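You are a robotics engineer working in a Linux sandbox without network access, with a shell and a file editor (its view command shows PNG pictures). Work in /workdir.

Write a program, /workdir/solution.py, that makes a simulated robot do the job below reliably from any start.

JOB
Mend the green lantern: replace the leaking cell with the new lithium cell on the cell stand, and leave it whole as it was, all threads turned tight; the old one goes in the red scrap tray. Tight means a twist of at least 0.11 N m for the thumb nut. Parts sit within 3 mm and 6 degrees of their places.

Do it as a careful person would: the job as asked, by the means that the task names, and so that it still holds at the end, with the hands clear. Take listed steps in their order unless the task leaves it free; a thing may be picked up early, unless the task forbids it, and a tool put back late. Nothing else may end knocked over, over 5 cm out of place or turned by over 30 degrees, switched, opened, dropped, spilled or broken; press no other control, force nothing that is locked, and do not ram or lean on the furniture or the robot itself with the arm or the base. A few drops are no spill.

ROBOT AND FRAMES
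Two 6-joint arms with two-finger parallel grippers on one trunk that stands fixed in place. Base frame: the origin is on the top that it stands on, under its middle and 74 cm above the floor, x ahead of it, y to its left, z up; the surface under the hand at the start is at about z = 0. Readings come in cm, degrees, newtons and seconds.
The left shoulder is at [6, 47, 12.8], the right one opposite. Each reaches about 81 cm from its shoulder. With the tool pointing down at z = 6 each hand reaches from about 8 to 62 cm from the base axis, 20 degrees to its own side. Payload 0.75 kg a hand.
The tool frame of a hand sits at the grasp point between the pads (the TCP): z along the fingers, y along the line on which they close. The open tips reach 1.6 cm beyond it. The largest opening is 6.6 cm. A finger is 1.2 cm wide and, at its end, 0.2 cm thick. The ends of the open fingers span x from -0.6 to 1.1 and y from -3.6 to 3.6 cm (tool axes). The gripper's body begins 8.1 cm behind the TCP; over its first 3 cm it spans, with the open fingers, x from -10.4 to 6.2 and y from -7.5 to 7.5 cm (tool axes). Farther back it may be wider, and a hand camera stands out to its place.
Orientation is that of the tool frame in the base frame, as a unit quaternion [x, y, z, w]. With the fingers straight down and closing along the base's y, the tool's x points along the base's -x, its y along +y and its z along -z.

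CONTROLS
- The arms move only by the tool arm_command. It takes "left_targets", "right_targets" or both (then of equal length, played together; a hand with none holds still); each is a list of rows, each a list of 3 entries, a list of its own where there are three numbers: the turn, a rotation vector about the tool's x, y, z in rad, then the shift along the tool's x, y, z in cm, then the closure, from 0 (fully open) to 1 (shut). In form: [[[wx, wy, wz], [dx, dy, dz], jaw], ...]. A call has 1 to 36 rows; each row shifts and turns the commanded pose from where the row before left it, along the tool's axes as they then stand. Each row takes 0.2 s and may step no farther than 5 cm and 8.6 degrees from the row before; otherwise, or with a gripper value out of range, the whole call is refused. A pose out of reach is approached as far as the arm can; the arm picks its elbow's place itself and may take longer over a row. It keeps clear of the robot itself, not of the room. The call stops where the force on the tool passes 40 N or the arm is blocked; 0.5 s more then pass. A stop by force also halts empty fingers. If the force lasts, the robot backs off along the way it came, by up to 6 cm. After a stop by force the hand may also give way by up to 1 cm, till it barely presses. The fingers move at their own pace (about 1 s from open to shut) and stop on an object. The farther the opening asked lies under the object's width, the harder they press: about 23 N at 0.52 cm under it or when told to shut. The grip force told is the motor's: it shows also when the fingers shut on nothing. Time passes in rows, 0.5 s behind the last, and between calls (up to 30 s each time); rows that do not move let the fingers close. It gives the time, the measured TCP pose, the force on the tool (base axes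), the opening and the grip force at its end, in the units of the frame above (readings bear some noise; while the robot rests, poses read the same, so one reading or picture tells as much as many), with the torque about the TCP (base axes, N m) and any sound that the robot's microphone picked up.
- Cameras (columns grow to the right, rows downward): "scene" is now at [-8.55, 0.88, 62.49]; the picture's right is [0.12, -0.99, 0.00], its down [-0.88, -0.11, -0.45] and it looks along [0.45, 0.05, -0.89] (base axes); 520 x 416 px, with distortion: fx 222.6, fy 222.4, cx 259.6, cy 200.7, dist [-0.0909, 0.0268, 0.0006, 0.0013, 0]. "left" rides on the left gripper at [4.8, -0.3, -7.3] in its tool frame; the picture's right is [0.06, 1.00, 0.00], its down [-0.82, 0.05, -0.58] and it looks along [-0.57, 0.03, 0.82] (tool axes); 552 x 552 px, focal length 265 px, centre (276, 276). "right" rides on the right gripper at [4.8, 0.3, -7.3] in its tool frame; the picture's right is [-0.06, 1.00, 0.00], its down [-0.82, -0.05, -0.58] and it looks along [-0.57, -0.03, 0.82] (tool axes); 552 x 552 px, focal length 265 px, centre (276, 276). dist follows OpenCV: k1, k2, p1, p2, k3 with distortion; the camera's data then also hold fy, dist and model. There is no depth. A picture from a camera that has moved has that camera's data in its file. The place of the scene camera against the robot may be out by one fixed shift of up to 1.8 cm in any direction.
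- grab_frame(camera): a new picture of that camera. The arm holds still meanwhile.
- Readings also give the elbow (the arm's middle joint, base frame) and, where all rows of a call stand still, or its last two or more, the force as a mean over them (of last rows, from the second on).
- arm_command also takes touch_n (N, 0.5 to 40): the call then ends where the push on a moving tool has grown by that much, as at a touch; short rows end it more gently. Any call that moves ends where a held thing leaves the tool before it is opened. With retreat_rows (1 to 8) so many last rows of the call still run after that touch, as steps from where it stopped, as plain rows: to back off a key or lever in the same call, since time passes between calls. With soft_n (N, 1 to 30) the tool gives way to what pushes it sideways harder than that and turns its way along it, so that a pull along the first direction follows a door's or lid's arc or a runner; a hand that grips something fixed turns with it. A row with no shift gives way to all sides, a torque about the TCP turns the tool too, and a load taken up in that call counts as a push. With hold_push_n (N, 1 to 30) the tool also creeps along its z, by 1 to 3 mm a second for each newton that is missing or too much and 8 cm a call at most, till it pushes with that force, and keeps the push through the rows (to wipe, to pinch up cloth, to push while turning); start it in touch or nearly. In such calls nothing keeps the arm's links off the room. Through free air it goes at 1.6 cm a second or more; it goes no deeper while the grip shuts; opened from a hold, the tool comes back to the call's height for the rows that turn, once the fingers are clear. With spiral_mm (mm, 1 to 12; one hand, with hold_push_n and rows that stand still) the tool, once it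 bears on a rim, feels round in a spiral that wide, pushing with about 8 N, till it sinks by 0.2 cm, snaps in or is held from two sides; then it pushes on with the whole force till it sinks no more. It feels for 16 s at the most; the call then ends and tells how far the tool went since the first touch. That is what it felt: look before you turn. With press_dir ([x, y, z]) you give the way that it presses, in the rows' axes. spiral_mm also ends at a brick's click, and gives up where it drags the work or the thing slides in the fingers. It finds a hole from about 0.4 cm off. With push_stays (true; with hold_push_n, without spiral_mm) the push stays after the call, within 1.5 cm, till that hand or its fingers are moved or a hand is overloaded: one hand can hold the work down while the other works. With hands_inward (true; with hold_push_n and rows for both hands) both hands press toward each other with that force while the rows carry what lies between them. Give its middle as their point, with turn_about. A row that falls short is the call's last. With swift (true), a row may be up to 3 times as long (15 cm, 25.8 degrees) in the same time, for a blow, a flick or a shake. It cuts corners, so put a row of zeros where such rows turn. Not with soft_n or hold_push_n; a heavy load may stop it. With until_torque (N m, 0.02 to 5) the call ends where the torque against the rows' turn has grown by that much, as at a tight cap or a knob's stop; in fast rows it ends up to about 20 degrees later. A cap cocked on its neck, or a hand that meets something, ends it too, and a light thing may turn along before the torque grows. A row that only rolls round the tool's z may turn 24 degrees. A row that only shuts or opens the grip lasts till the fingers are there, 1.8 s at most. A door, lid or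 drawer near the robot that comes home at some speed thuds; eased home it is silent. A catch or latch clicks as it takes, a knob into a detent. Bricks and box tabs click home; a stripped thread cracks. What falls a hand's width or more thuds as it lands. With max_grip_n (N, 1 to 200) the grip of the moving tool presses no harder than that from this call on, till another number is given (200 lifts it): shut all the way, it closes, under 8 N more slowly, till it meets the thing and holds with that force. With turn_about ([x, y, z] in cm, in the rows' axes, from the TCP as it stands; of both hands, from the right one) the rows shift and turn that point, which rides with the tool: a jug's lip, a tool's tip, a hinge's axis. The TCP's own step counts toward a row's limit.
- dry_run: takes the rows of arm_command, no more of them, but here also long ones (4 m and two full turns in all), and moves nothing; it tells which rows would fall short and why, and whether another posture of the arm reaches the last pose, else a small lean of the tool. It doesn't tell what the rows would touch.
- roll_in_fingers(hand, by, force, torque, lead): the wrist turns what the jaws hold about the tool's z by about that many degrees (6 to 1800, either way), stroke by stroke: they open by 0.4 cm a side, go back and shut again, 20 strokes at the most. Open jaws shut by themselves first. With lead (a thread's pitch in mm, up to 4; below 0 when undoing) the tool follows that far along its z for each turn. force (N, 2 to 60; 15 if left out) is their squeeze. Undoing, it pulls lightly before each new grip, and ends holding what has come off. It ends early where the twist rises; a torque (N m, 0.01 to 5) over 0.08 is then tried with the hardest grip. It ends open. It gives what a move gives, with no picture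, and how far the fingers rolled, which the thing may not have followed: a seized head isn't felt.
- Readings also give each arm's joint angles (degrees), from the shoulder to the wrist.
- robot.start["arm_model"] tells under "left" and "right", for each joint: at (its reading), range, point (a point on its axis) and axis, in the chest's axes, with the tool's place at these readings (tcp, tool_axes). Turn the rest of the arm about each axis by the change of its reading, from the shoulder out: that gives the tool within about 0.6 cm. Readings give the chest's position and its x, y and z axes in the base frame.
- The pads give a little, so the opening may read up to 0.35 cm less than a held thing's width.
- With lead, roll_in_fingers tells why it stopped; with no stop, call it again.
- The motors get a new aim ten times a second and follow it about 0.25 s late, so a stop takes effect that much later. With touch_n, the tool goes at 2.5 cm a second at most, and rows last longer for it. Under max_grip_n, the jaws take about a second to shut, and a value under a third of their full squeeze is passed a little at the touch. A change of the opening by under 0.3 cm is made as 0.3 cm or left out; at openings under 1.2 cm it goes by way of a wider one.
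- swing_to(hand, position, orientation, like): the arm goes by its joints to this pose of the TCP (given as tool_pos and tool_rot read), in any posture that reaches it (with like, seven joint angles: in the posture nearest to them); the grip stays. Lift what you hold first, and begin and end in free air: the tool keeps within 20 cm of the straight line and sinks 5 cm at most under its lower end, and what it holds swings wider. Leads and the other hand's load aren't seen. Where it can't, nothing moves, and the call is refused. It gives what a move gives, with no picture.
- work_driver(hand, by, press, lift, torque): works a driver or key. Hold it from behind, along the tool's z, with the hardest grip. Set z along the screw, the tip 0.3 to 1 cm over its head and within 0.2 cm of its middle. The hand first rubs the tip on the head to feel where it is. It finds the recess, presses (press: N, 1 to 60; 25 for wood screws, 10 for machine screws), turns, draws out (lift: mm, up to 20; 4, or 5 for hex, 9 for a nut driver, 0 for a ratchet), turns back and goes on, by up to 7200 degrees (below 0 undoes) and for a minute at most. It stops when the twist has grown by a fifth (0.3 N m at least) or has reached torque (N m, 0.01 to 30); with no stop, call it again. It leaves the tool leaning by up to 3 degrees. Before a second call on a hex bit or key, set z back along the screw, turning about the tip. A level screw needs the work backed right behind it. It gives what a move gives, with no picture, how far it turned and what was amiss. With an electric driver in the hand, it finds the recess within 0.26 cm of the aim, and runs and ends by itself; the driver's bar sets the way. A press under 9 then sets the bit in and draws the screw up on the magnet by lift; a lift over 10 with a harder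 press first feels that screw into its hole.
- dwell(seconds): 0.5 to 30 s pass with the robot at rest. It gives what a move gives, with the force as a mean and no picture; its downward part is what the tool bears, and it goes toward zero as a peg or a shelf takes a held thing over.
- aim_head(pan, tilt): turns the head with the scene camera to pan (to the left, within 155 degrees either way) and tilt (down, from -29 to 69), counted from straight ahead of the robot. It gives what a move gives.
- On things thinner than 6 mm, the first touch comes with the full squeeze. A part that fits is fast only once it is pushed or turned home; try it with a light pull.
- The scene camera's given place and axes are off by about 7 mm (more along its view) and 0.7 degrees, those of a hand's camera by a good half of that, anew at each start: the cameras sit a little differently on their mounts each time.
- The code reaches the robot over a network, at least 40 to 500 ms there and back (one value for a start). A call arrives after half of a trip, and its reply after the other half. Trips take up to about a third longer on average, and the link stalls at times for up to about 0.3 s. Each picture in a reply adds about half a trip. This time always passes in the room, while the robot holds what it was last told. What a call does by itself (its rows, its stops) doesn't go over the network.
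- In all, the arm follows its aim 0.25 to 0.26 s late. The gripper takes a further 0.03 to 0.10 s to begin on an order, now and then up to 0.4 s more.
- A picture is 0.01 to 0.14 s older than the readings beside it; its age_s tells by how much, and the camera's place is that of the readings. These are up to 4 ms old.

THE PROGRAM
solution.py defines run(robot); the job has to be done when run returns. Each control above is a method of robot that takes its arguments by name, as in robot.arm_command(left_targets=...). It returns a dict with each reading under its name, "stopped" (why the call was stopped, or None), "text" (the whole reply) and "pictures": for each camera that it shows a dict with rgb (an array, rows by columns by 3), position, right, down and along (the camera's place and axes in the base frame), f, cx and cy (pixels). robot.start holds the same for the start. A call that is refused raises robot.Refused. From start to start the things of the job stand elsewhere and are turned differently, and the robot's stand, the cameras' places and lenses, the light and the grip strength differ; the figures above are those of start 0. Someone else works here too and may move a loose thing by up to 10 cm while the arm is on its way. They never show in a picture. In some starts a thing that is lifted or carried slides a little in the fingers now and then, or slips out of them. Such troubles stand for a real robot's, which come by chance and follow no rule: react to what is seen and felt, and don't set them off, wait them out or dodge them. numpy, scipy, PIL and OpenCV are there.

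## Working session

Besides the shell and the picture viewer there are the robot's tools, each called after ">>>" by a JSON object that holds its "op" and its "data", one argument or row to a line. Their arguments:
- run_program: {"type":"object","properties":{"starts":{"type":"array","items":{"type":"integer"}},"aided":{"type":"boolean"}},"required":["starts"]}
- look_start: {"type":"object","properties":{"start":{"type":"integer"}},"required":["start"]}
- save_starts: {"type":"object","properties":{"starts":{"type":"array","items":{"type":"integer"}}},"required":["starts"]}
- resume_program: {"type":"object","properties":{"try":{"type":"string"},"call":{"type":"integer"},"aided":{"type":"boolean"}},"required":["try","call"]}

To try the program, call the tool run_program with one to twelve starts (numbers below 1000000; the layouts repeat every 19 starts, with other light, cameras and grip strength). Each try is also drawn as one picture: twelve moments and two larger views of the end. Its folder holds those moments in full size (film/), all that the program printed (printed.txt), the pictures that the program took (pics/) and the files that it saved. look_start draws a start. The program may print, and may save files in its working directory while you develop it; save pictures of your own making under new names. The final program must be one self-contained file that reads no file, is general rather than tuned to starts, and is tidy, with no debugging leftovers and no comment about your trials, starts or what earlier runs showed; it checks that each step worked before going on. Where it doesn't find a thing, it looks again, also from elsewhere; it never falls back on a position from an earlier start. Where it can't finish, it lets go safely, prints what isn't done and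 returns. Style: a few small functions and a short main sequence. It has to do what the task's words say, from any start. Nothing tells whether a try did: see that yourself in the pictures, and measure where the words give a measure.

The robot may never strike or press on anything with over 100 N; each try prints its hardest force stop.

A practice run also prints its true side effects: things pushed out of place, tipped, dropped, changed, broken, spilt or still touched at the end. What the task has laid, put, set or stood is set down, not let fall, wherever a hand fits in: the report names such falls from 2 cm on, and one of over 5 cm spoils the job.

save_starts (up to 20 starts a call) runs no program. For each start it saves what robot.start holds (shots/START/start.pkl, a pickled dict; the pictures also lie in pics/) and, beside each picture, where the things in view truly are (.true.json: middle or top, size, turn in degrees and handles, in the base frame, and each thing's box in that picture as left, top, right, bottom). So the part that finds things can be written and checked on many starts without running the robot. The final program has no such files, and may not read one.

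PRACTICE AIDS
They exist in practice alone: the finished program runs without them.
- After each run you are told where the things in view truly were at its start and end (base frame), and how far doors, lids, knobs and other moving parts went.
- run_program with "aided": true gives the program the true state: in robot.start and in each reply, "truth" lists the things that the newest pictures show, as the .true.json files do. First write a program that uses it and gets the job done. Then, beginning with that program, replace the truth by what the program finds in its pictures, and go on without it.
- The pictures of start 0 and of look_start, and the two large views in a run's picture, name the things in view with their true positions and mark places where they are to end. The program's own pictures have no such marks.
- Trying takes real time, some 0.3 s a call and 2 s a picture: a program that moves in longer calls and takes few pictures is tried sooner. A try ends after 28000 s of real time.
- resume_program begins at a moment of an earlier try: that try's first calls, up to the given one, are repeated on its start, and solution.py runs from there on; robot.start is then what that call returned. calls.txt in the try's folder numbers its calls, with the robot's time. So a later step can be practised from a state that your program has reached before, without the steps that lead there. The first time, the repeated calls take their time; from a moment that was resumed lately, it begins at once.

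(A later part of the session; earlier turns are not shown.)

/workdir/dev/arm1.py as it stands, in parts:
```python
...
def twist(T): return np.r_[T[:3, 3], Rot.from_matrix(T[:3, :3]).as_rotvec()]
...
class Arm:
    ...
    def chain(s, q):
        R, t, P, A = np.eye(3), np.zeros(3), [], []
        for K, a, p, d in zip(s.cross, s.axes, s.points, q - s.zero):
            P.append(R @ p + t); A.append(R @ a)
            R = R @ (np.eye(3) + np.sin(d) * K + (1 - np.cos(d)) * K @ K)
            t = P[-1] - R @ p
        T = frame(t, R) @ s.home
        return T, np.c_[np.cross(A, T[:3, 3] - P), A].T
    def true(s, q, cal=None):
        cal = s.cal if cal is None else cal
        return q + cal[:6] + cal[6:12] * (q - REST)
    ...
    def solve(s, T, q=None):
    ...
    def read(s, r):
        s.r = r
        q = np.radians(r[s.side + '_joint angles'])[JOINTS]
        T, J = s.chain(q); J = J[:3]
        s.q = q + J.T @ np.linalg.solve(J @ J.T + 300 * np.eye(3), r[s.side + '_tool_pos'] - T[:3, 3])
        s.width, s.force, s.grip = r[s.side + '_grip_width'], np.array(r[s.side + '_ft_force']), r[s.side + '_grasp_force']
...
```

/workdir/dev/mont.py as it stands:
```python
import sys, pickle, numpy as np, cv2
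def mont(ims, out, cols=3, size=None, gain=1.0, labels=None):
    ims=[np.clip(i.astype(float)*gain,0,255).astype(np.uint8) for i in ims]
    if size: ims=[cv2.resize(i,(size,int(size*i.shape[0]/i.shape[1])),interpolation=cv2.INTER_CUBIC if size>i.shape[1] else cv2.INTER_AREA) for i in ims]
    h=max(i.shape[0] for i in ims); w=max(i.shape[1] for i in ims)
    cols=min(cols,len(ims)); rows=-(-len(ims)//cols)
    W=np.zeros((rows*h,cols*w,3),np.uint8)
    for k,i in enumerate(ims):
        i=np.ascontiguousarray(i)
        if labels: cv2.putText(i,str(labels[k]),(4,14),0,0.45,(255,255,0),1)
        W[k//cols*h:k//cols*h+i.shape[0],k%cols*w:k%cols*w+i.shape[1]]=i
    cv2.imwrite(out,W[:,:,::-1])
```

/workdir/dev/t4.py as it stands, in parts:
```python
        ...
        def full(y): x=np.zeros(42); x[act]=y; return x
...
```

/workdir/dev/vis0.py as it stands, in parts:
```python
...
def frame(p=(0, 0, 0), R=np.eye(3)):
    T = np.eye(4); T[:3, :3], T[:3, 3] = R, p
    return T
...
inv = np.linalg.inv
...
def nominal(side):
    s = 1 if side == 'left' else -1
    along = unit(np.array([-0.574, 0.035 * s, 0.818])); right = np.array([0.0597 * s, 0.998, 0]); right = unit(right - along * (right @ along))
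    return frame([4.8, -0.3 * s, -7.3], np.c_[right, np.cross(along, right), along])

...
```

View /workdir/pics/a.png

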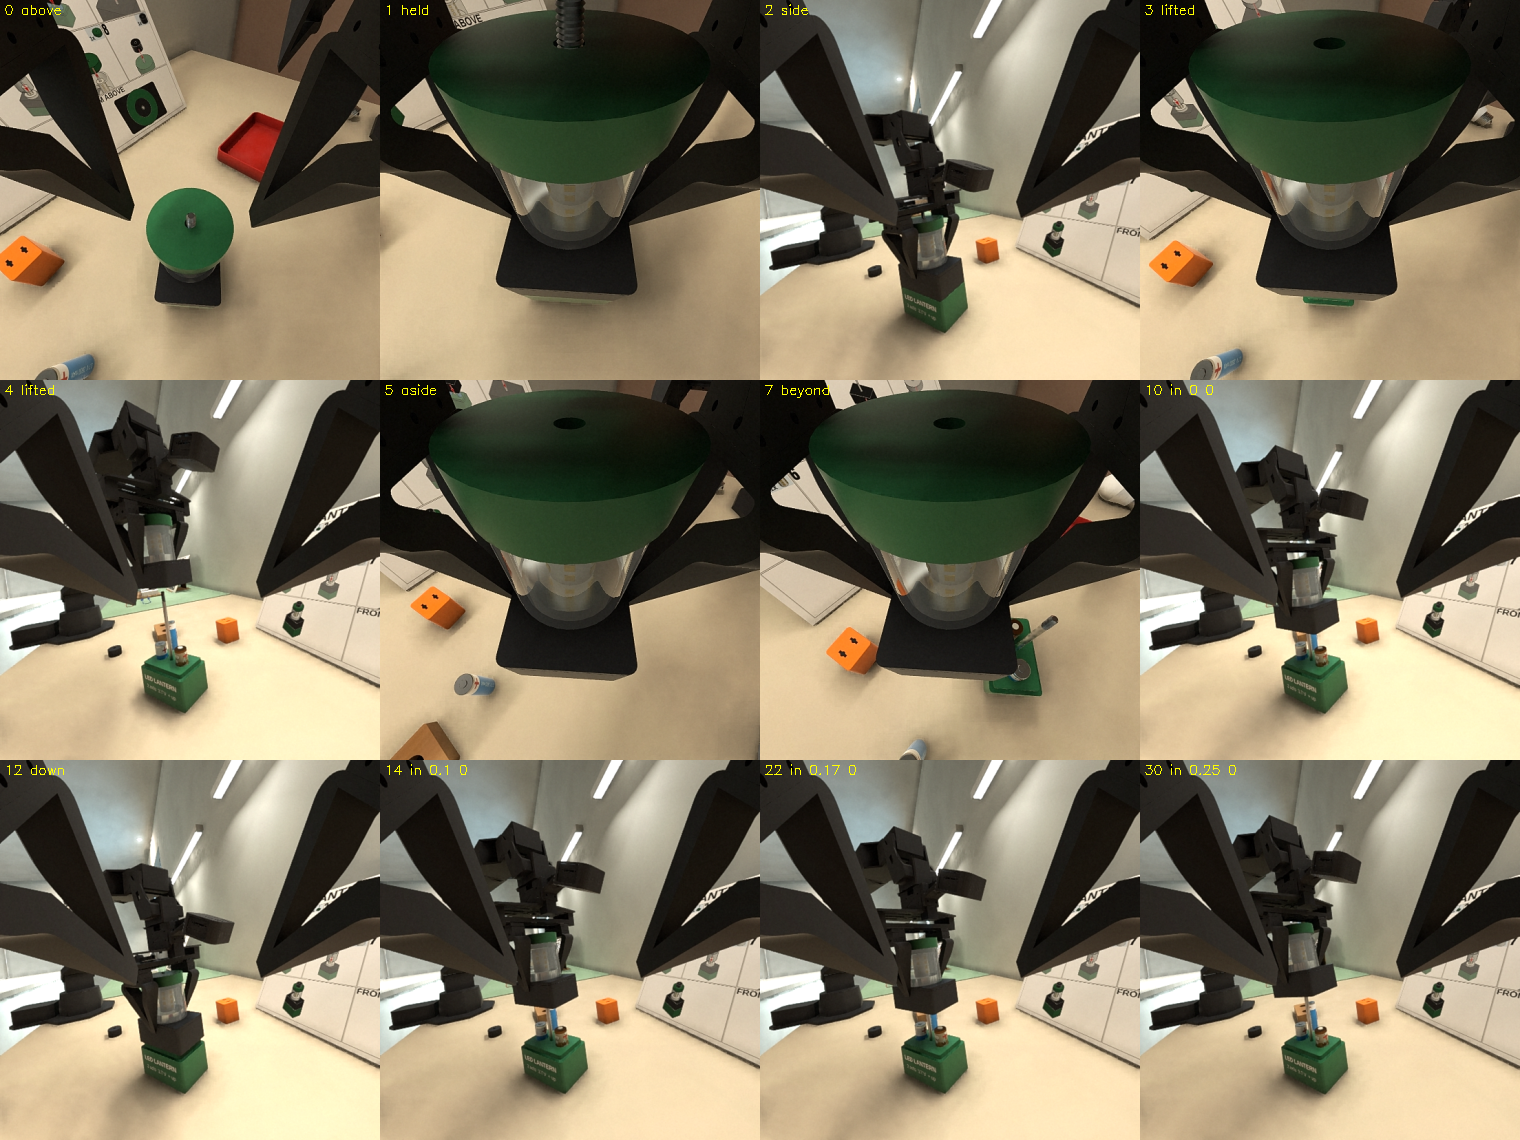

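```bash
cd /workdir && cat > dev/t6.py <<'EOF'
import pickle, json, numpy as np, cv2
np.set_printoptions(suppress=True, precision=2, linewidth=200)
st=pickle.load(open('shots/0/start.pkl','rb')); print({k:(v if k!='rgb' else v.shape) for k,v in st['pictures']['scene'].items()})
print(st['arm_model']['left']['range'])
for s in range(19):
    st=pickle.load(open(f'shots/{s}/start.pkl','rb')); p=st['pictures']['scene']
    T=json.load(open(f'shots/{s}/pics/000_scene.true.json')); T=T if isinstance(T,list) else T.get('things',T)
    T={t['name']:t for t in T}
    im=p['rgb']; h,w=im.shape[:2]
    R=np.array([p['right'],p['down'],p['along']]); 
    def proj(P): 
        u,_=cv2.projectPoints((np.array(P,float)-p['position'])@R.T,np.zeros(3),np.zeros(3),np.array([[p['f'],0,p['cx']],[0,p['fy'],p['cy']],[0,0,1]]),np.array(p['dist'],float)); return u[:,0].astype(int).clip(0,[w-1,h-1])
    g=np.array([[x,y,0] for x in range(12,45,2) for y in range(-30,30,2)]); u=proj(g)
    tab=np.median(im[u[:,1],u[:,0]],axis=0)
    l=np.log(im+10.)-np.log(tab+10)
    out=[]
    for n,f in (('lantern hood',lambda l:l[...,1]-l[...,0]),('lithium cell',lambda l:l[...,2]-l[...,0]),('scrap tray',lambda l:l[...,0]-l[...,1]),('travel adapter',lambda l:l[...,0]-l[...,2]),('cell stand',lambda l:l[...,0]-l[...,2]),('cell cover',lambda l:-l[...,1])):
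        if n not in T: out.append(None); continue
        b=[int(x) for x in T[n]['box']]; c=l[max(b[1],0):b[3]+1,max(b[0],0):b[2]+1].reshape(-1,3); o=np.argsort(-f(c))
        out.append(c[o[:max(3,len(o)//(12 if 'cell'==n[-4:] else 4))]].mean(0))
    print(s,im.shape[:2],tab.astype(int),*out, (T['leaflet']['centre'],T['leaflet']['size'],T['leaflet']['yaw']) if s<4 and 'leaflet' in T else T['leaflet']['centre'][:2] if 'leaflet' in T else '')
EOF
python3 dev/t6.py
```

```text
{'position': array([-8.55,  0.88, 62.49]), 'right': array([ 0.12, -0.99,  0.  ]), 'down': array([-0.88, -0.11, -0.45]), 'along': array([ 0.45,  0.05, -0.89]), 'f': 222.6, 'cx': 259.6, 'cy': 200.7, 'fy': 222.4, 'dist': array([-0.09,  0.03,  0.  ,  0.  ,  0.  ]), 'model': 'radial', 'age_s': 0.017, 'rgb': (416, 520, 3)}
[[-175.0, 175.0], [-104.0, 70.0], [0.0, 0.0], [2.0, 178.0], [-175.0, 175.0], [-105.0, 126.0], [-175.0, 175.0]]
0 (416, 520) [189 164 135] [-1.38 -0.75 -0.95] [-1.08 -0.7  -0.38] [-0.51 -1.75 -1.79] [ 0.03 -0.51 -1.4 ] [-0.7  -0.99 -1.42] [-1.51 -1.48 -1.43] ([63.1, -7.1, 13.3], [42.0, 19.3, 26.5], -91.0)
1 (416, 520) [169 150 119] [-1.38 -0.73 -0.94] [-1.19 -0.78 -0.42] [-0.35 -1.52 -1.53] [ 0.07 -0.48 -1.3 ] [-0.7  -1.01 -1.44] [-1.52 -1.45 -1.39] ([60.3, 11.9, 13.3], [42.0, 19.3, 26.5], -86.0)
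2 (416, 520) [160 142 117] [-1.36 -0.67 -0.88] [-1.19 -0.74 -0.38] [-0.52 -1.74 -1.76] [ 0.07 -0.48 -1.23] [-0.66 -0.94 -1.32] [-1.57 -1.5  -1.45] ([60.2, -3.1, 13.3], [42.0, 19.3, 26.5], -89.0)
3 (416, 520) [190 168 139] [-1.57 -0.89 -1.12] [-1.15 -0.77 -0.44] [-0.51 -1.74 -1.77] [-0.02 -0.59 -1.47] [-0.78 -1.09 -1.48] [-1.6  -1.55 -1.45] ([60.8, -0.7, 13.3], [42.0, 19.3, 26.5], -91.0)
4 (416, 520) [158 144 117] [-1.39 -0.7  -0.92] [-1.32 -0.85 -0.47] [-0.55 -1.82 -1.81] [ 0.15 -0.4  -1.25] [-0.77 -1.07 -1.48] [-1.52 -1.47 -1.39] [59.0, -5.3]
5 (416, 520) [181 152 120] [-1.36 -0.71 -0.91] [-1.25 -0.78 -0.42] [-0.5  -1.74 -1.75] None [-0.65 -0.94 -1.3 ] [-1.62 -1.57 -1.53] 
6 (416, 520) [179 161 131] [-1.59 -0.92 -1.15] [-1.32 -0.94 -0.61] None [ 0.05 -0.51 -1.33] [-0.49 -0.74 -1.07] [-1.78 -1.7  -1.61] 
7 (416, 520) [165 144 113] [-1.56 -0.89 -1.11] [-1.19 -0.77 -0.42] [-0.39 -1.56 -1.58] [ 0.01 -0.54 -1.34] [-0.73 -1.03 -1.43] [-1.78 -1.73 -1.64] [60.1, -12.6]
8 (416, 520) [175 154 123] [-1.38 -0.73 -0.94] [-1.19 -0.74 -0.4 ] [-0.48 -1.71 -1.74] [ 0.05 -0.5  -1.3 ] [-0.67 -0.97 -1.39] [-1.55 -1.51 -1.41] [61.4, 3.5]
9 (416, 520) [170 148 118] [-1.33 -0.66 -0.87] [-1.1  -0.68 -0.32] [-0.44 -1.64 -1.65] [ 0.01 -0.54 -1.32] [-0.6  -0.88 -1.25] [-1.54 -1.48 -1.41] [59.5, 10.8]
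10 (416, 520) [164 148 121] [-1.41 -0.72 -0.94] [-1.33 -0.81 -0.43] [-0.56 -1.79 -1.79] [-0.29 -0.37 -0.61] [-0.77 -1.07 -1.45] [-1.53 -1.49 -1.42] [61.2, 1.7]
11 (416, 520) [171 152 124] [-1.31 -0.64 -0.84] [-1.05 -0.68 -0.33] [-0.48 -1.69 -1.72] [ 0.1  -0.45 -1.24] [-0.65 -0.93 -1.32] [-1.48 -1.43 -1.35] [58.9, 1.3]
12 (416, 520) [169 149 119] [-1.49 -0.8  -1.03] [-1.15 -0.7  -0.36] [-0.48 -1.69 -1.69] [ 0.04 -0.55 -1.36] [-0.74 -1.05 -1.42] [-1.68 -1.6  -1.54] 
13 (416, 520) [174 154 126] [-1.42 -0.76 -0.98] [-1.21 -0.73 -0.37] [-0.53 -1.77 -1.8 ] [ 0.06 -0.47 -1.29] [-0.7  -1.   -1.42] [-1.47 -1.43 -1.35] [61.1, -1.0]Traceback (most recent call last):
  File "/workdir/dev/t6.py", line 19, in <module>
    b=[int(x) for x in T[n]['box']]; c=l[max(b[1],0):b[3]+1,max(b[0],0):b[2]+1].reshape(-1,3); o=np.argsort(-f(c))
                       ~~~~^^^^^^^
KeyError: 'box'
```

```bash
cd /workdir && python3 - <<'EOF'
import pickle, numpy as np
np.set_printoptions(suppress=True, precision=2, linewidth=200)
M=[m for m in pickle.load(open('runs/014_start0/moves.pkl','rb')) if m[0]=='left']
mid=np.zeros(6); half=np.zeros(6)
for i,(s,goal,q0,way,off,err,learn,speed) in enumerate(M):
    e=err*np.abs(way); mid+=0.4*e; half+=0.1*e*way
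    if i%3==0: print(i,'mid',np.degrees(mid),'half',np.degrees(half),'err',np.degrees(err))
EOF
sed -n 40,52p runs/014_start0/log.txt | cut -c1-150
```

```text
0 mid [-0.02 -0.07 -0.06 -0.05  0.07 -0.04] half [-0.01  0.02 -0.01 -0.01  0.02  0.01] err [-0.06 -0.17 -0.14 -0.12  0.16 -0.1 ]
3 mid [ 0.08 -0.15 -0.23 -0.04  0.11  0.  ] half [-0.03 -0.05 -0.07 -0.04  0.03 -0.01] err [ 0.01  0.15 -0.02  0.08 -0.17 -0.03]
6 mid [-0.07 -0.59  0.12  0.05 -0.07 -0.13] half [-0.03 -0.13 -0.19 -0.05 -0.07 -0.01] err [-0.15 -0.78  0.72  0.06 -0.31 -0.12]
9 mid [-0.04 -0.52  0.09  0.   -0.03 -0.05] half [-0.04 -0.18 -0.32 -0.06 -0.18 -0.01] err [ 0.07  0.02 -0.44 -0.1   0.41  0.1 ]
12 mid [-0.03 -0.52  0.35  0.14 -0.38  0.08] half [-0.03 -0.18 -0.31 -0.06 -0.13  0.02] err [ 0.01  0.02  0.41  0.08 -0.34  0.1 ]
15 mid [-0.03 -0.53  0.35  0.15 -0.14 -0.08] half [-0.03 -0.17 -0.31 -0.06 -0.13  0.02] err [-0.02 -0.04 -0.15  0.11  0.09 -0.09]
18 mid [-0.06 -0.6  -0.08  0.   -0.22 -0.12] half [-0.02 -0.17 -0.2  -0.09 -0.15  0.03] err [ 0.02  0.01 -0.11 -0.1  -0.15  0.05]
21 mid [ 0.   -0.39 -0.12  0.02 -0.18 -0.2 ] half [-0.02 -0.12 -0.18 -0.1  -0.14 -0.01] err [ 0.1   0.08  0.04  0.11 -0.06 -0.28]
24 mid [ 0.07 -0.17 -0.26  0.06 -0.31 -0.26] half [ 0.   -0.06 -0.15 -0.09 -0.1   0.01] err [-0.02  0.35 -0.36  0.1   0.48 -0.07]
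27 mid [ 0.17 -0.24 -0.07  0.1  -0.32 -0.32] half [ 0.   -0.08 -0.2  -0.08 -0.11  0.02] err [-0.   -0.28  0.48  0.09 -0.3  -0.15]
30 mid [ 0.17 -0.25 -0.1   0.14  0.3  -0.  ] half [ 0.   -0.09 -0.19 -0.07  0.05  0.03] err [ 0.01  0.03 -0.05  0.09  0.47  0.06]
33 mid [ 0.13 -0.2  -0.15  0.18 -0.05 -0.22] half [ 0.01 -0.07 -0.18 -0.08  0.07  0.09] err [-0.06 -0.04  0.31  0.09 -0.57 -0.1 ]
36 mid [ 0.06 -0.24 -0.46  0.1   0.06 -0.2 ] half [ 0.03 -0.08 -0.1  -0.06  0.1   0.09] err [ 0.03 -0.04 -0.14 -0.09  0.28  0.04]
39 mid [ 0.01 -0.81  0.15  0.13 -0.13 -0.27] half [ 0.01 -0.05 -0.17 -0.07  0.02  0.03] err [-0.08 -0.33 -0.22 -0.11  0.51  0.07]
42 mid [ 0.11 -0.48 -0.05  0.1  -0.01  0.02] half [-0.01  0.04 -0.11 -0.06  0.02  0.01] err [0.   0.4  0.11 0.   0.17 0.33]
l  fix [30.41  1.2  16.33] err [-0.07  0.01 -0.1 ] [ 0.1 -0.2 -0. ] F [-3.8  5.9 -2.5] w 4.51 0.1 
l jaw [30.34  1.2  16.25] err [0. 0. 0.] [0. 0. 0.] F [-3.2  5.3 -0.8] w 2.76 23.2 
l spin -330 q7 165.8 tz -0.03 [30.37  1.21 16.31] err [0. 0. 0.] [-0.  0.  0.] F [-0.2  1.4  6.4] w 2.69 23.0 
l jaw [30.4   1.15 16.28] err [0. 0. 0.] [ 0. -0. -0.] F [-0.5  0.2 -0.2] w 4.51 0.0 
l spin 330 q7 -162.7 tz 0.0 [30.37  1.09 16.13] err [0. 0. 0.] [ 0. -0. -0.] F [ 1.5 -3.4  1.3] w 4.51 0.1 
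N 0.85 [-0.05 -0.07 14.28]
   truth ('lantern base', [29.7, 1.1, 7.6], -91.0, 0) ('thumb nut', [29.7, 1.1, 15.0], -148.0, 0)
l  [30.37  1.21 16.43] err [-0.06  0.07 -0.05] [-0.  -0.3  0. ] F [-2.9  5.5 -2.9] w 4.51 0.1 
l jaw [30.29  1.23 16.4 ] err [0. 0. 0.] [ 0.  0. -0.] F [ 0.7  0.8 -0.8] w 2.83 23.4 
l spin -330 q7 165.8 tz 0.02 [30.39  1.   16.45] err [0. 0. 0.] [ 0. -0. -0.] F [ 4.  -5.1 11.6] w 2.69 22.9 
l jaw [30.36  1.06 16.37] err [0. 0. 0.] [-0. -0.  0.] F [ 1.2 -2.1  0.8] w 4.51 0.1 
l spin 330 q7 -162.7 tz 0.02 [30.33  1.17 16.  ] err [0. 0. 0.] [ 0.  0. -0.] F [0.1 0.6 1.2] w 4.51 0.1 
N 0.82 [-0.01 -0.18 14.33]
```

```bash
cd /workdir && cat > dev/t7.py <<'EOF'
exec(open('/workdir/dev/dims.py').read())
class R: start=pickle.load(open('/workdir/shots/0/start.pkl','rb'))
A=Arm(R,'left')
for run in ('014','017'):
    L=[l for l in pickle.load(open(f'/workdir/runs/{run}_start0/log.pkl','rb')) if l['side']=='left']
    X=[]
    for l in L:
        p=l['pic']; C=frame(p['position'],np.array([p['right'],p['down'],p['along']]).T)
        T=A.chain(l['q'])[0]; M=inv(T)@C; X.append(np.r_[M[:3,3],np.degrees(twist(inv(nominal('left'))@M)[3:])])
    X=np.array(X); print(np.median(X,0).round(3),X.std(0).round(3),np.abs(X-np.median(X,0)).max(0).round(3))
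print(p['position'],p['right'])
EOF
python3 dev/t7.py
```

```text
[ 4.759 -0.28  -7.426  0.022 -0.234  0.233] [0.035 0.022 0.019 0.058 0.111 0.154] [0.081 0.044 0.038 0.182 0.242 0.259]
[ 4.815 -0.26  -7.426 -0.041 -0.055  0.058] [0.013 0.011 0.015 0.034 0.019 0.037] [0.044 0.018 0.027 0.064 0.042 0.09 ]
[27.4   4.92 17.5 ] [ 0.7547  0.6545 -0.0452]
```

```bash
cd /workdir && cat > dev/p1.py <<'EOF'
"""Swaps the leaking cell of the lantern.

The thumb nut comes off, the cover is lifted off the rod with all that stands on it, the cells
are changed, and all goes back in reverse. Things are found by colour, then measured by fitting
their edges in the hand cameras' pictures. Lengths are in cm; poses are 4 x 4 matrices.
"""
from collections import namedtuple
from functools import cached_property

import cv2
import numpy as np
from numpy.linalg import inv, norm
from scipy.linalg import block_diag
from scipy.spatial.transform import Rotation


class Trouble(Exception):
    """A step has not worked."""


# ---------------------------------------------------------------- poses

def frame(position=(0, 0, 0), axes=np.eye(3)):
    T = np.eye(4)
    T[:3, :3], T[:3, 3] = axes, position
    return T


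def turn(axis, degrees):
    return Rotation.from_euler(axis, degrees, degrees=True).as_matrix()


def upright(position, yaw=0.0):
    return frame(position, turn('z', yaw))


def pointing(position, yaw, pitch=0.0):
    """A tool pose with the fingers down, or pitched forward, and the camera behind them."""
    return frame(position, turn('z', yaw) @ turn('y', -pitch) @ np.diag([-1.0, 1.0, -1.0]))


def nudge(x):
    return frame(x[:3], Rotation.from_rotvec(x[3:]).as_matrix())


def twist(T):
    return np.r_[T[:3, 3], Rotation.from_matrix(T[:3, :3]).as_rotvec()]


def apply(T, points):
    return np.asarray(points, float) @ T[:3, :3].T + T[:3, 3]


def up(T, rise):
    return frame([0, 0, rise]) @ T


def heading(T):
    return np.degrees(np.arctan2(-T[0, 1], T[1, 1]))


def lean(T):
    return np.degrees(np.arccos(np.clip(T[2, 2], -1, 1)))


def apart(A, B):
    return norm(A[:2, 3] - B[:2, 3])


def wrap(angle, period=360):
    return (angle + period / 2) % period - period / 2


def unit(v):
    return v / (norm(v, axis=-1, keepdims=True) + 1e-12)


# ---------------------------------------------------------------- shapes

# An upright prism with half sizes hx, hy and corner radius r; a mouth is just the rim of a hole.
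Solid = namedtuple('Solid', 'hx hy r z0 z1 x mouth', defaults=(0.0, False))


def drum(diameter, z0, z1):
    return Solid(diameter / 2, diameter / 2, diameter / 2, z0, z1)


def mouth(diameter, z):
    return drum(diameter, z, z)._replace(mouth=True)


def shifted(shape, z, x=0.0):
    return [s._replace(z0=s.z0 + z, z1=s.z1 + z, x=s.x + x) for s in shape]


COVER_SEAT, NUT_SEAT, CELL_SEAT = 4.2, 14.0, 0.5
SOCKET_X, SOCKET_TOP, ROD_TOP, THREAD = 2.12, 4.8, 15.2, 0.6
NUT = [drum(3.0, 0, 1.6), mouth(0.66, 1.6)]
CELL = [drum(1.8, 0, 6.47)]
COVER = [Solid(4.2, 2.8, 0.4, 0, 3.4)]
GLOBE = [drum(5.4, 3.4, 8.4)]
HOOD = [drum(5.8, 8.4, 9.8), mouth(0.72, 9.8)]
STACK = COVER + [drum(4.5, 3.4, 4.4), drum(2.2, 4.4, 7.7)] + HOOD
FOOT = [Solid(4.2, 2.8, 0.35, 0, COVER_SEAT)]
OPEN = FOOT + [Solid(3.82, 2.42, 0.33, COVER_SEAT, SOCKET_TOP), drum(0.56, SOCKET_TOP, ROD_TOP)]
CLOSED = FOOT + shifted(STACK, COVER_SEAT) + [drum(0.56, NUT_SEAT, ROD_TOP)]
WHOLE = FOOT + shifted(STACK, COVER_SEAT) + shifted(NUT, NUT_SEAT)
TRAY = [Solid(7.5, 5.5, 1.0, 0, 2.8), Solid(7.1, 5.1, 0.6, 2.8, 2.8, mouth=True)]


def rim(solid, step):
    """Points round a solid's cross-section, and their outward normals."""
    a, b = solid.hx - solid.r, solid.hy - solid.r
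    corners = np.array([[a, b], [-a, b], [-a, -b], [a, -b]])
    centres, angles = [], []
    for k, corner in enumerate(corners):
        side = corners[(k + 1) % 4] - corner
        n, m = max(4, int(solid.r * np.pi / 2 / step)), int(norm(side) / step)
        centres += [corner] * n + [corner + side * (i + 0.5) / m for i in range(m)]
        angles += list(k + (np.arange(n) + 0.5) / n) + [k + 1] * m
    angles = np.array(angles) * np.pi / 2
    normals = np.c_[np.cos(angles), np.sin(angles)]
    return np.array(centres) + solid.r * normals + [solid.x, 0], normals


def contour(shape, eye, step):
    """Points and tangents of a shape's rims, and of its flanks as an eye sees them."""
    points, tangents = [], []
    for solid in shape:
        p, n = rim(solid, step)
        for z in {solid.z0, solid.z1}:
            points.append(np.c_[p, np.full(len(p), z)])
            tangents.append(np.c_[-n[:, 1], n[:, 0], np.zeros(len(p))])
        facing = ((eye[:2] - p) * n).sum(1)
        z = np.arange(solid.z0 + step / 2, solid.z1, step)
        for i in np.flatnonzero(facing * np.roll(facing, -1) < 0):
            pair = [i, (i + 1) % len(p)]
            share = np.abs(facing[pair[::-1]]) / np.abs(facing[pair]).sum()
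            flank = share @ (p - solid.r * n)[pair] + solid.r * unit(share @ n[pair])
            points.append(np.c_[np.tile(flank, (len(z), 1)), z])
            tangents.append(np.tile([0, 0, 1.0], (len(z), 1)))
    return np.vstack(points), np.vstack(tangents)


def hidden(points, eye, shape, grow):
    """Which points a slightly grown or shrunk shape hides from an eye."""
    behind = np.zeros(len(points), bool)
    rays = eye - points + 1e-9
    for s in shape:
        if s.mouth:
            continue
        a = (np.array([s.x - s.hx, -s.hy, s.z0]) - grow - points) / rays
        b = (np.array([s.x + s.hx, s.hy, s.z1]) + grow - points) / rays
        enter, leave = np.minimum(a, b).max(1).clip(0, 1), np.maximum(a, b).min(1).clip(0, 1)
        t = enter[:, None] + np.outer(leave - enter, np.linspace(0, 1, 9))
        out = np.abs(points[:, None, :2] + t[..., None] * rays[:, None, :2] - [s.x, 0]) - [s.hx - s.r, s.hy - s.r]
        behind |= (leave > enter) & (norm(out.clip(0), axis=2).min(1) < s.r + grow)
    return behind


EOF
cat > dev/p2.py <<'EOF'
# ---------------------------------------------------------------- pictures

# Corners of a finger in the tool frame, y counted from its inner face.
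FINGER_EDGE = np.array([[1.602, 1.819, -2.13], [0.896, 0.163, 1.47], [0.896, 0.008, 1.47],
                        [-0.088, 0.008, 1.47], [-1.929, 0.516, -3.63]])
FINGER_MASK = np.array([[1.6, 1.82, -2], [0.9, 0.16, 1.6], [0.9, 0, 1.6], [-0.09, 0, 1.6],
                        [-2.9, 0.6, -6.2], [-2.9, 0.6, -9], [2, 9, -9], [3, 4.95, -5]])
CELL_SIZE = 0.5
TABLE = np.stack(np.meshgrid(np.arange(0, 58, CELL_SIZE), np.arange(-50, 50, CELL_SIZE), [0], indexing='ij'), -1)[:, :, 0]

Fit = namedtuple('Fit', 'pose quality information')


class View:
    """A picture without distortion, and the pose of the camera that took it."""

    def __init__(self, picture, pose):
        self.rgb, self.f, self.pose = picture['rgb'], picture['f'], pose
        self.centre = np.array([picture['cx'], picture['cy']]) - 0.5
        if 'dist' in picture:
            K = np.array([[self.f, 0, self.centre[0]], [0, self.f, self.centre[1]], [0, 0, 1]])
            self.rgb = cv2.undistort(self.rgb, K, np.array(picture['dist'], float))
        self.tone = cv2.GaussianBlur(np.log(self.rgb.astype(np.float32) + 20), (0, 0), 0.7)
        self.gx, self.gy = (cv2.Sobel(self.tone, -1, i, 1 - i, ksize=1) / 2 for i in (1, 0))
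        self.clear = np.pad(np.ones(np.array(self.rgb.shape[:2]) - 6, np.uint8), 3)

    def blank(self, corners):
        outline = [self.pixels(corners).round().astype(np.int32)]
        cv2.fillPoly(self.clear, outline, 0)
        cv2.polylines(self.clear, outline, True, 0, 5)

    def pixels(self, points):
        p = apply(inv(self.pose), points)
        return p[..., :2] / p[..., 2:].clip(0.5) * self.f + self.centre

    def sample(self, image, pixels):
        i = np.round(pixels).astype(int).clip(0, np.array(self.clear.shape[::-1]) - 1)
        return image[i[..., 1], i[..., 0]]

    def across(self, pixels, normals, offsets):
        """Colour gradients across and along edges, at some offsets to their sides."""
        at = (pixels[:, None] + offsets[:, None] * normals[:, None]).astype(np.float32)
        gx, gy = (cv2.remap(g, at, None, cv2.INTER_CUBIC) for g in (self.gx, self.gy))
        nx, ny = normals[:, None, :1], normals[:, None, 1:]
        return gx * nx + gy * ny, gx * ny - gy * nx, self.sample(self.clear, at)

    @cached_property
    def edge_maps(self):
        """Blurred edge strength at half size, for each of eight directions."""
        maps = []
        for a in np.arange(8) * np.pi / 8:
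            across = norm(self.gx * np.cos(a) + self.gy * np.sin(a), axis=2)
            along = norm(self.gx * np.sin(a) - self.gy * np.cos(a), axis=2)
            strength = np.tanh((across - 1.5 * along).clip(0) / 0.08).astype(np.float32) * self.clear
            maps.append(cv2.GaussianBlur(cv2.dilate(strength, np.ones((3, 3))), (0, 0), 1.2)[::2, ::2])
        return np.array(maps)

    @cached_property
    def colours(self):
        """Masks of the colours that matter, judged against the table's own."""
        at = self.pixels(TABLE[20:90:2, 40:160:2])
        seen = self.sample(self.tone, at)[self.sample(self.clear, at) > 0]
        r, g, b = np.moveaxis(self.tone - np.median(seen, axis=0), 2, 0)
        masks = dict(green=(g - r > 0.3) & (g - b > 0.05) & (g < -0.25), blue=(b - r > 0.3) & (b - g > 0.12),
                     red=(r - g > 0.6) & (g - b < 0.3), brown=(r - b > 0.2) & (g < -0.4),
                     dark=(g < -0.8) & (abs(r - g) < 0.25), table=(abs(r - g) < 0.08) & (abs(g - b) < 0.1) & (g > -0.7))
        masks['other'] = ~(masks['green'] | masks['blue'] | masks['red'] | masks['dark'])
        return {name: mask & (self.clear > 0) for name, mask in masks.items()}

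    def spot(self, marks, floor):
        """Where on the table a thing's colour marks fit best, and the share of them that do."""
        toward = unit((self.pose[:3, 3] - TABLE) * [1, 1, 0])
        beside = np.cross([0, 0, 1], toward)
        score = np.mean([self.sample(self.colours[colour], self.pixels(TABLE + a * toward + b * beside + [0, 0, floor + z]))
                         for colour, a, b, z in marks], axis=0)
        smooth = cv2.GaussianBlur(score, (0, 0), 1)
        peak = TABLE.reshape(-1, 3)[smooth.argmax()]
        top = (norm(TABLE - peak, axis=2) < 4) & (smooth > smooth.max() - 0.03)
        return TABLE[top].mean(0) + [0, 0, floor], score[top].max()

    def edges(self, shape, pose, others, step=0.2):
        """Points and tangents of the edges of a shape that neither it nor other shapes hide."""
        eye = (inv(pose) @ self.pose)[:3, 3]
        points, tangents = contour(shape, eye, step)
        keep = ~hidden(points, eye, shape, -0.02)
        for other, at in others:
            keep &= ~hidden(apply(inv(at) @ pose, points), (inv(at) @ self.pose)[:3, 3], other, 0.03)
        return points[keep], tangents[keep]

    def trace(self, points, tangents, pose):
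        pixels = self.pixels(apply(pose, points))
        along = unit(self.pixels(apply(pose, points + 0.01 * tangents)) - pixels)
        return pixels, np.c_[-along[:, 1], along[:, 0]]

    def slide(self, shape, guess, others, sigma, reach, tries):
        """Scored poses: variations of a guess, each slid across the picture to its best match."""
        points, tangents = self.edges(shape, guess, others, 0.4 if shape[0].hx > 2 else 0.2)
        if len(points) < 10:
            return []
        h, eye, middle = reach // 2, self.pose[:3, 3], frame(points.mean(0))
        padded = np.pad(self.edge_maps, ((0, 0), (2 * h + 1,) * 2, (2 * h + 1,) * 2))
        windows = np.lib.stride_tricks.sliding_window_view(padded, (2 * h + 1,) * 2, (1, 2))
        aim, random, found = (guess @ middle)[:3, 3], np.random.default_rng(0), []
        for k in range(tries):
            pose = guess @ middle @ nudge(random.normal(size=6) * sigma * 0.6 * (k > 0))
            pose[:3, 3] = eye + unit(aim - eye) * norm(pose[:3, 3] - eye)
            pixels, normals = self.trace(points, tangents, pose @ inv(middle))
            way = np.round(np.arctan2(normals[:, 1], normals[:, 0]) / np.pi * 8).astype(int) % 8
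            i = (np.round(pixels / 2).astype(int) + h + 1).clip(0, np.array(windows.shape[2:0:-1]) - 1)
            score = windows[way, i[:, 1], i[:, 0]].mean(0)
            shift = 2 * (np.array(np.unravel_index(score.argmax(), score.shape))[::-1] - h)
            ray = self.pose[:3, :3] @ np.r_[(self.pixels(aim) + shift - self.centre) / self.f, 1]
            swing = Rotation.align_vectors([unit(ray)], [unit(aim - eye)])[0].as_matrix()
            found.append((score.max(), frame(eye, swing) @ frame(-eye) @ pose @ inv(middle), guess))
        return found

    def fit(self, shape, pose, guess, sigma, others):
        """Draws a pose onto the nearest edges, held near a guess by its standard deviations."""
        prior = np.diag(np.asarray(sigma, float) ** -2)
        for reach in (6, 4, 3, 2, 1.5, 1.5):
            points, tangents = self.edges(shape, pose, others)
            pixels, normals = self.trace(points, tangents, pose)
            keep = self.sample(self.clear, pixels) > 0
            if keep.sum() < 20:
                return Fit(pose, 0.0, prior)
            points, pixels, normals = points[keep], pixels[keep], normals[keep]
            offsets = np.arange(-reach, reach + 0.01, 0.25)
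            across, along, clear = self.across(pixels, normals, offsets)
            miss, slope = crest((norm(across, axis=2) - 0.7 * norm(along, axis=2)).clip(0) * clear, offsets, 0.06)
            strength = np.tanh(slope / 0.04) ** 2
            J = np.stack([((self.pixels(apply(pose @ nudge(e), points)) - pixels) * normals).sum(1) / 1e-4
                          for e in 1e-4 * np.eye(6)], 1)
            step, information = robust_step(J, miss, strength, reach, prior, twist(inv(guess) @ pose))
            pose = pose @ nudge(step)
        return Fit(pose, np.mean(strength * (abs(miss - J @ step) < 0.8)), information)

    def find(self, shape, guesses, sigma, others=(), reach=12, tries=12):
        """The best fit of a shape within some pixels of one of the guessed poses."""
        starts = [s for guess in guesses for s in self.slide(shape, guess, others, np.array(sigma), reach, tries)]
        starts.sort(key=lambda start: -start[0])
        fits = [self.fit(shape, pose, guess, sigma, others) for _, pose, guess in starts[:2 + reach // 15]]
        return max(fits, key=lambda fit: fit.quality, default=Fit(guesses[0], 0.0, None))


def crest(profiles, offsets, strong):
    """The place and height of each profile's best peak: a strong one, near the middle."""
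    a, b, c = profiles[:, :-2], profiles[:, 1:-1], profiles[:, 2:]
    height = b * ((b >= c) & (b > a)).astype(float)
    place = offsets[1:-1] + (0.125 * (a - c) / np.minimum(a - 2 * b + c, -1e-9)).clip(-0.25, 0.25)
    best = (np.tanh(height / strong) * np.exp(-0.5 * (offsets[1:-1] / offsets[-1]) ** 2)).argmax(1)
    return place[np.arange(len(best)), best], height[np.arange(len(best)), best]


def robust_step(J, miss, strength, reach, prior, offset):
    """A least-squares step that plays down stray edges."""
    step = np.zeros(6)
    for scale in reach / np.array([2, 3, 4, 4]):
        weight = strength / (1 + ((J @ step - miss) / scale) ** 2) / max(1.0, scale) ** 2
        information = J.T @ (J * weight[:, None]) + prior
        step = np.linalg.solve(information, J.T @ (weight * miss) - prior @ offset)
    return step, information


EOF
cat > dev/t8.py <<'EOF'
import sys,pickle,json; sys.path.insert(0,'/workdir/dev')
exec(open('/workdir/dev/p1.py').read()+open('/workdir/dev/p2.py').read())
from mont import mont
np.set_printoptions(suppress=True, precision=2, linewidth=200)
def ring(colour, r, z, n=8): return [(colour, r*np.cos(a), r*np.sin(a), z) for a in np.arange(n)*2*np.pi/n]
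M={'lantern base': [('green', a, b, 14) for a,b in ((2.2,0),(1.5,1.6),(1.5,-1.6),(0,2.2),(0,-2.2))]+[('dark',0,0,15.6),('dark',.8,0,15.6),('dark',2.8,1.5,4.6),('dark',2.8,-1.5,4.6),('green',2.8,.8,.4),('green',2.8,-.8,.4),('other',0,4.5,14),('other',0,-4.5,14),('other',-4.5,0,14)],
 'lithium cell':[('blue',.9,b,z) for z in (.6,1.7,2.8,3.9) for b in (-.3,.3)]+[('other',0,b,z) for b in (-1.8,1.8) for z in (1.5,4)],
 'scrap tray': ring('red',2,1)+ring('red',4.5,1.5)+ring('red',6.5,2,16)}
ims=[]
for s in range(19):
    st=pickle.load(open(f'shots/{s}/start.pkl','rb')); p=st['pictures']['scene']
    T=json.load(open(f'shots/{s}/pics/000_scene.true.json')); T={t['name']:t for t in T}
    v=View(p,frame(p['position'],np.array([p['right'],p['down'],p['along']]).T))
    out=[]
    for n,m in M.items():
        xy,sc=v.spot(m,0); out+=[(xy[:2]-T[n]['centre'][:2]) if n in T else xy[:2], round(float(sc),2),'|']
    print(s,*out)
    at=v.pixels(TABLE); im=v.sample(v.rgb,at).copy(); im[v.sample(v.colours['table'],at)]//=np.array([1,1,3],np.uint8); ims.append(im[::-1,::-1])
mont(ims[:12],'pics/a.png',3,500)
EOF
python3 dev/t8.py
```

```text
Traceback (most recent call last):
  File "/workdir/dev/t8.py", line 12, in <module>
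    T=json.load(open(f'shots/{s}/pics/000_scene.true.json')); T={t['name']:t for t in T}
                                                                 ~^^^^^^^^
TypeError: string indices must be integers, not 'str'
```

View /workdir/pics/a.png

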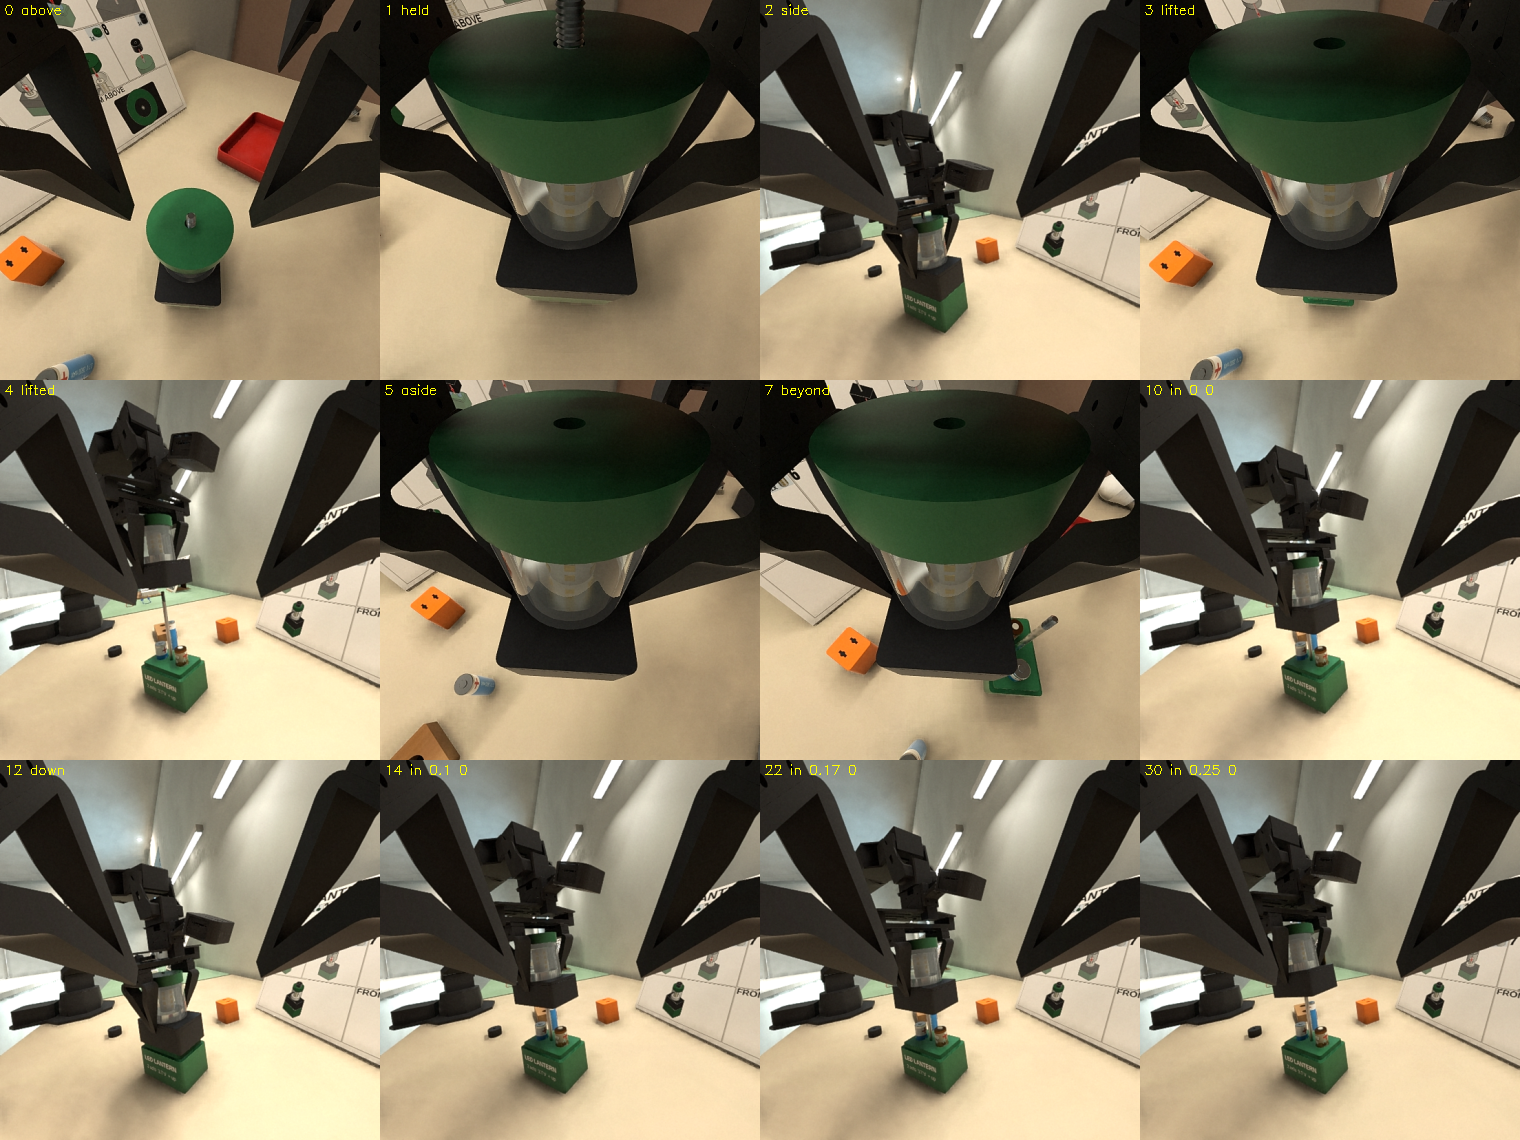

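```bash
cd /workdir && sed -i "s/T={t\['name'\]:t for t in T}/T={t['name']:t for t in T['things']}/" dev/t8.py && python3 dev/t8.py
```

```text
0 [ 0.53 -0.93] 0.86 | [-31.65 -17.7 ] 0.83 | [ 0.63 -1.39] 0.88 |
1 [0.8 0.8] 0.86 | [-23.6  -14.85] 0.83 | [0.75 0.33] 0.91 |
2 [-0.35 -0.15] 0.86 | [ 0.15 -0.1 ] 1.0 | [ 0.09 -0.45] 0.88 |
3 [0.3 0.2] 0.86 | [0.1 0.8] 1.0 | [ 0.94 -0.49] 0.91 |
4 [ 0.75 -1.15] 0.93 | [ 0.95 -0.8 ] 1.0 | [ 0.84 -1.3 ] 0.88 |
5 [ 0.95 -0.3 ] 0.86 | [-33.51  16.68] 0.83 | [ 0.97 -0.85] 0.88 |
6 [ 1.33 -0.03] 0.86 | [-30.5  -26.55] 0.83 | [36.34 -5.02] 0.88 |
7 [1.55 0.6 ] 0.93 | [-36.67  -5.67] 0.83 | [2.32 0.75] 0.88 |
8 [2.2 0. ] 0.86 | [-44.29  -3.51] 0.83 | [ 2.7  -0.35] 0.88 |
9 [0.67 0.03] 0.86 | [-24.7   -7.15] 0.83 | [ 0.71 -0.58] 0.91 |
10 [ 1.93 -0.83] 0.93 | [ 2.07 -0.57] 1.0 | [ 1.57 -1.07] 0.84 |
11 [1.85 0.3 ] 0.86 | [-18.66   1.07] 0.83 | [ 1.9  -0.53] 0.88 |
12 [-0.05  1.2 ] 0.86 | [0.45 1.4 ] 1.0 | [-0.07  1.02] 0.88 |
13 [1.6 0. ] 0.93 | [ 1.95 -0.3 ] 1.0 | [ 1.09 -1.  ] 0.88 |
14 [0.63 0.73] 0.86 | [-16.3   2.9] 0.83 | [0.   0.25] 0.88 |
15 [-0.05 -0.5 ] 0.86 | [-19.26   1.81] 0.83 | [-0.05 -0.97] 0.88 |
16 [ 1.73 -1.03] 0.86 | [-19.05  -2.4 ] 0.83 | [ 1.8  -1.45] 0.88 |
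17 [-0.25  1.  ] 0.86 | [-36.63 -10.62] 0.92 | [25.5  -4.41] 0.88 |
18 [ 2.2 -0.3] 0.93 | [2.25 0.3 ] 1.0 | [ 2.03 -1.4 ] 0.88 |
```

```bash
cd /workdir && sed -i 's/np.arange(0, 58, CELL_SIZE)/np.arange(5, 56, CELL_SIZE)/; s/TABLE\[20:90:2, 40:160:2\]/TABLE[10:80:2, 40:160:2]/' dev/p2.py && python3 dev/t8.py | cut -d'|' -f2 | tr '\n' ' '
```

```text
 [ 0.85 -0.7 ] 0.92   [0.9 0.9] 1.0   [ 0.15 -0.1 ] 1.0   [0.1 0.8] 1.0   [ 0.95 -0.8 ] 1.0   [ 0.85 -0.6 ] 1.0   [-25.5  -24.05] 0.83   [2.83 1.17] 1.0   [3.23 0.47] 1.0   [1.05 0.1 ] 1.0   [ 2.07 -0.57] 1.0   [-14.8  -1.7] 0.75   [0.45 1.4 ] 1.0   [ 1.95 -0.3 ] 1.0   [0.2 0.9] 1.0   [-0.15 -0.4 ] 0.83   [ 1.87 -1.07] 1.0   [0.87 1.13] 1.0   [2.25 0.3 ] 1.0  
```

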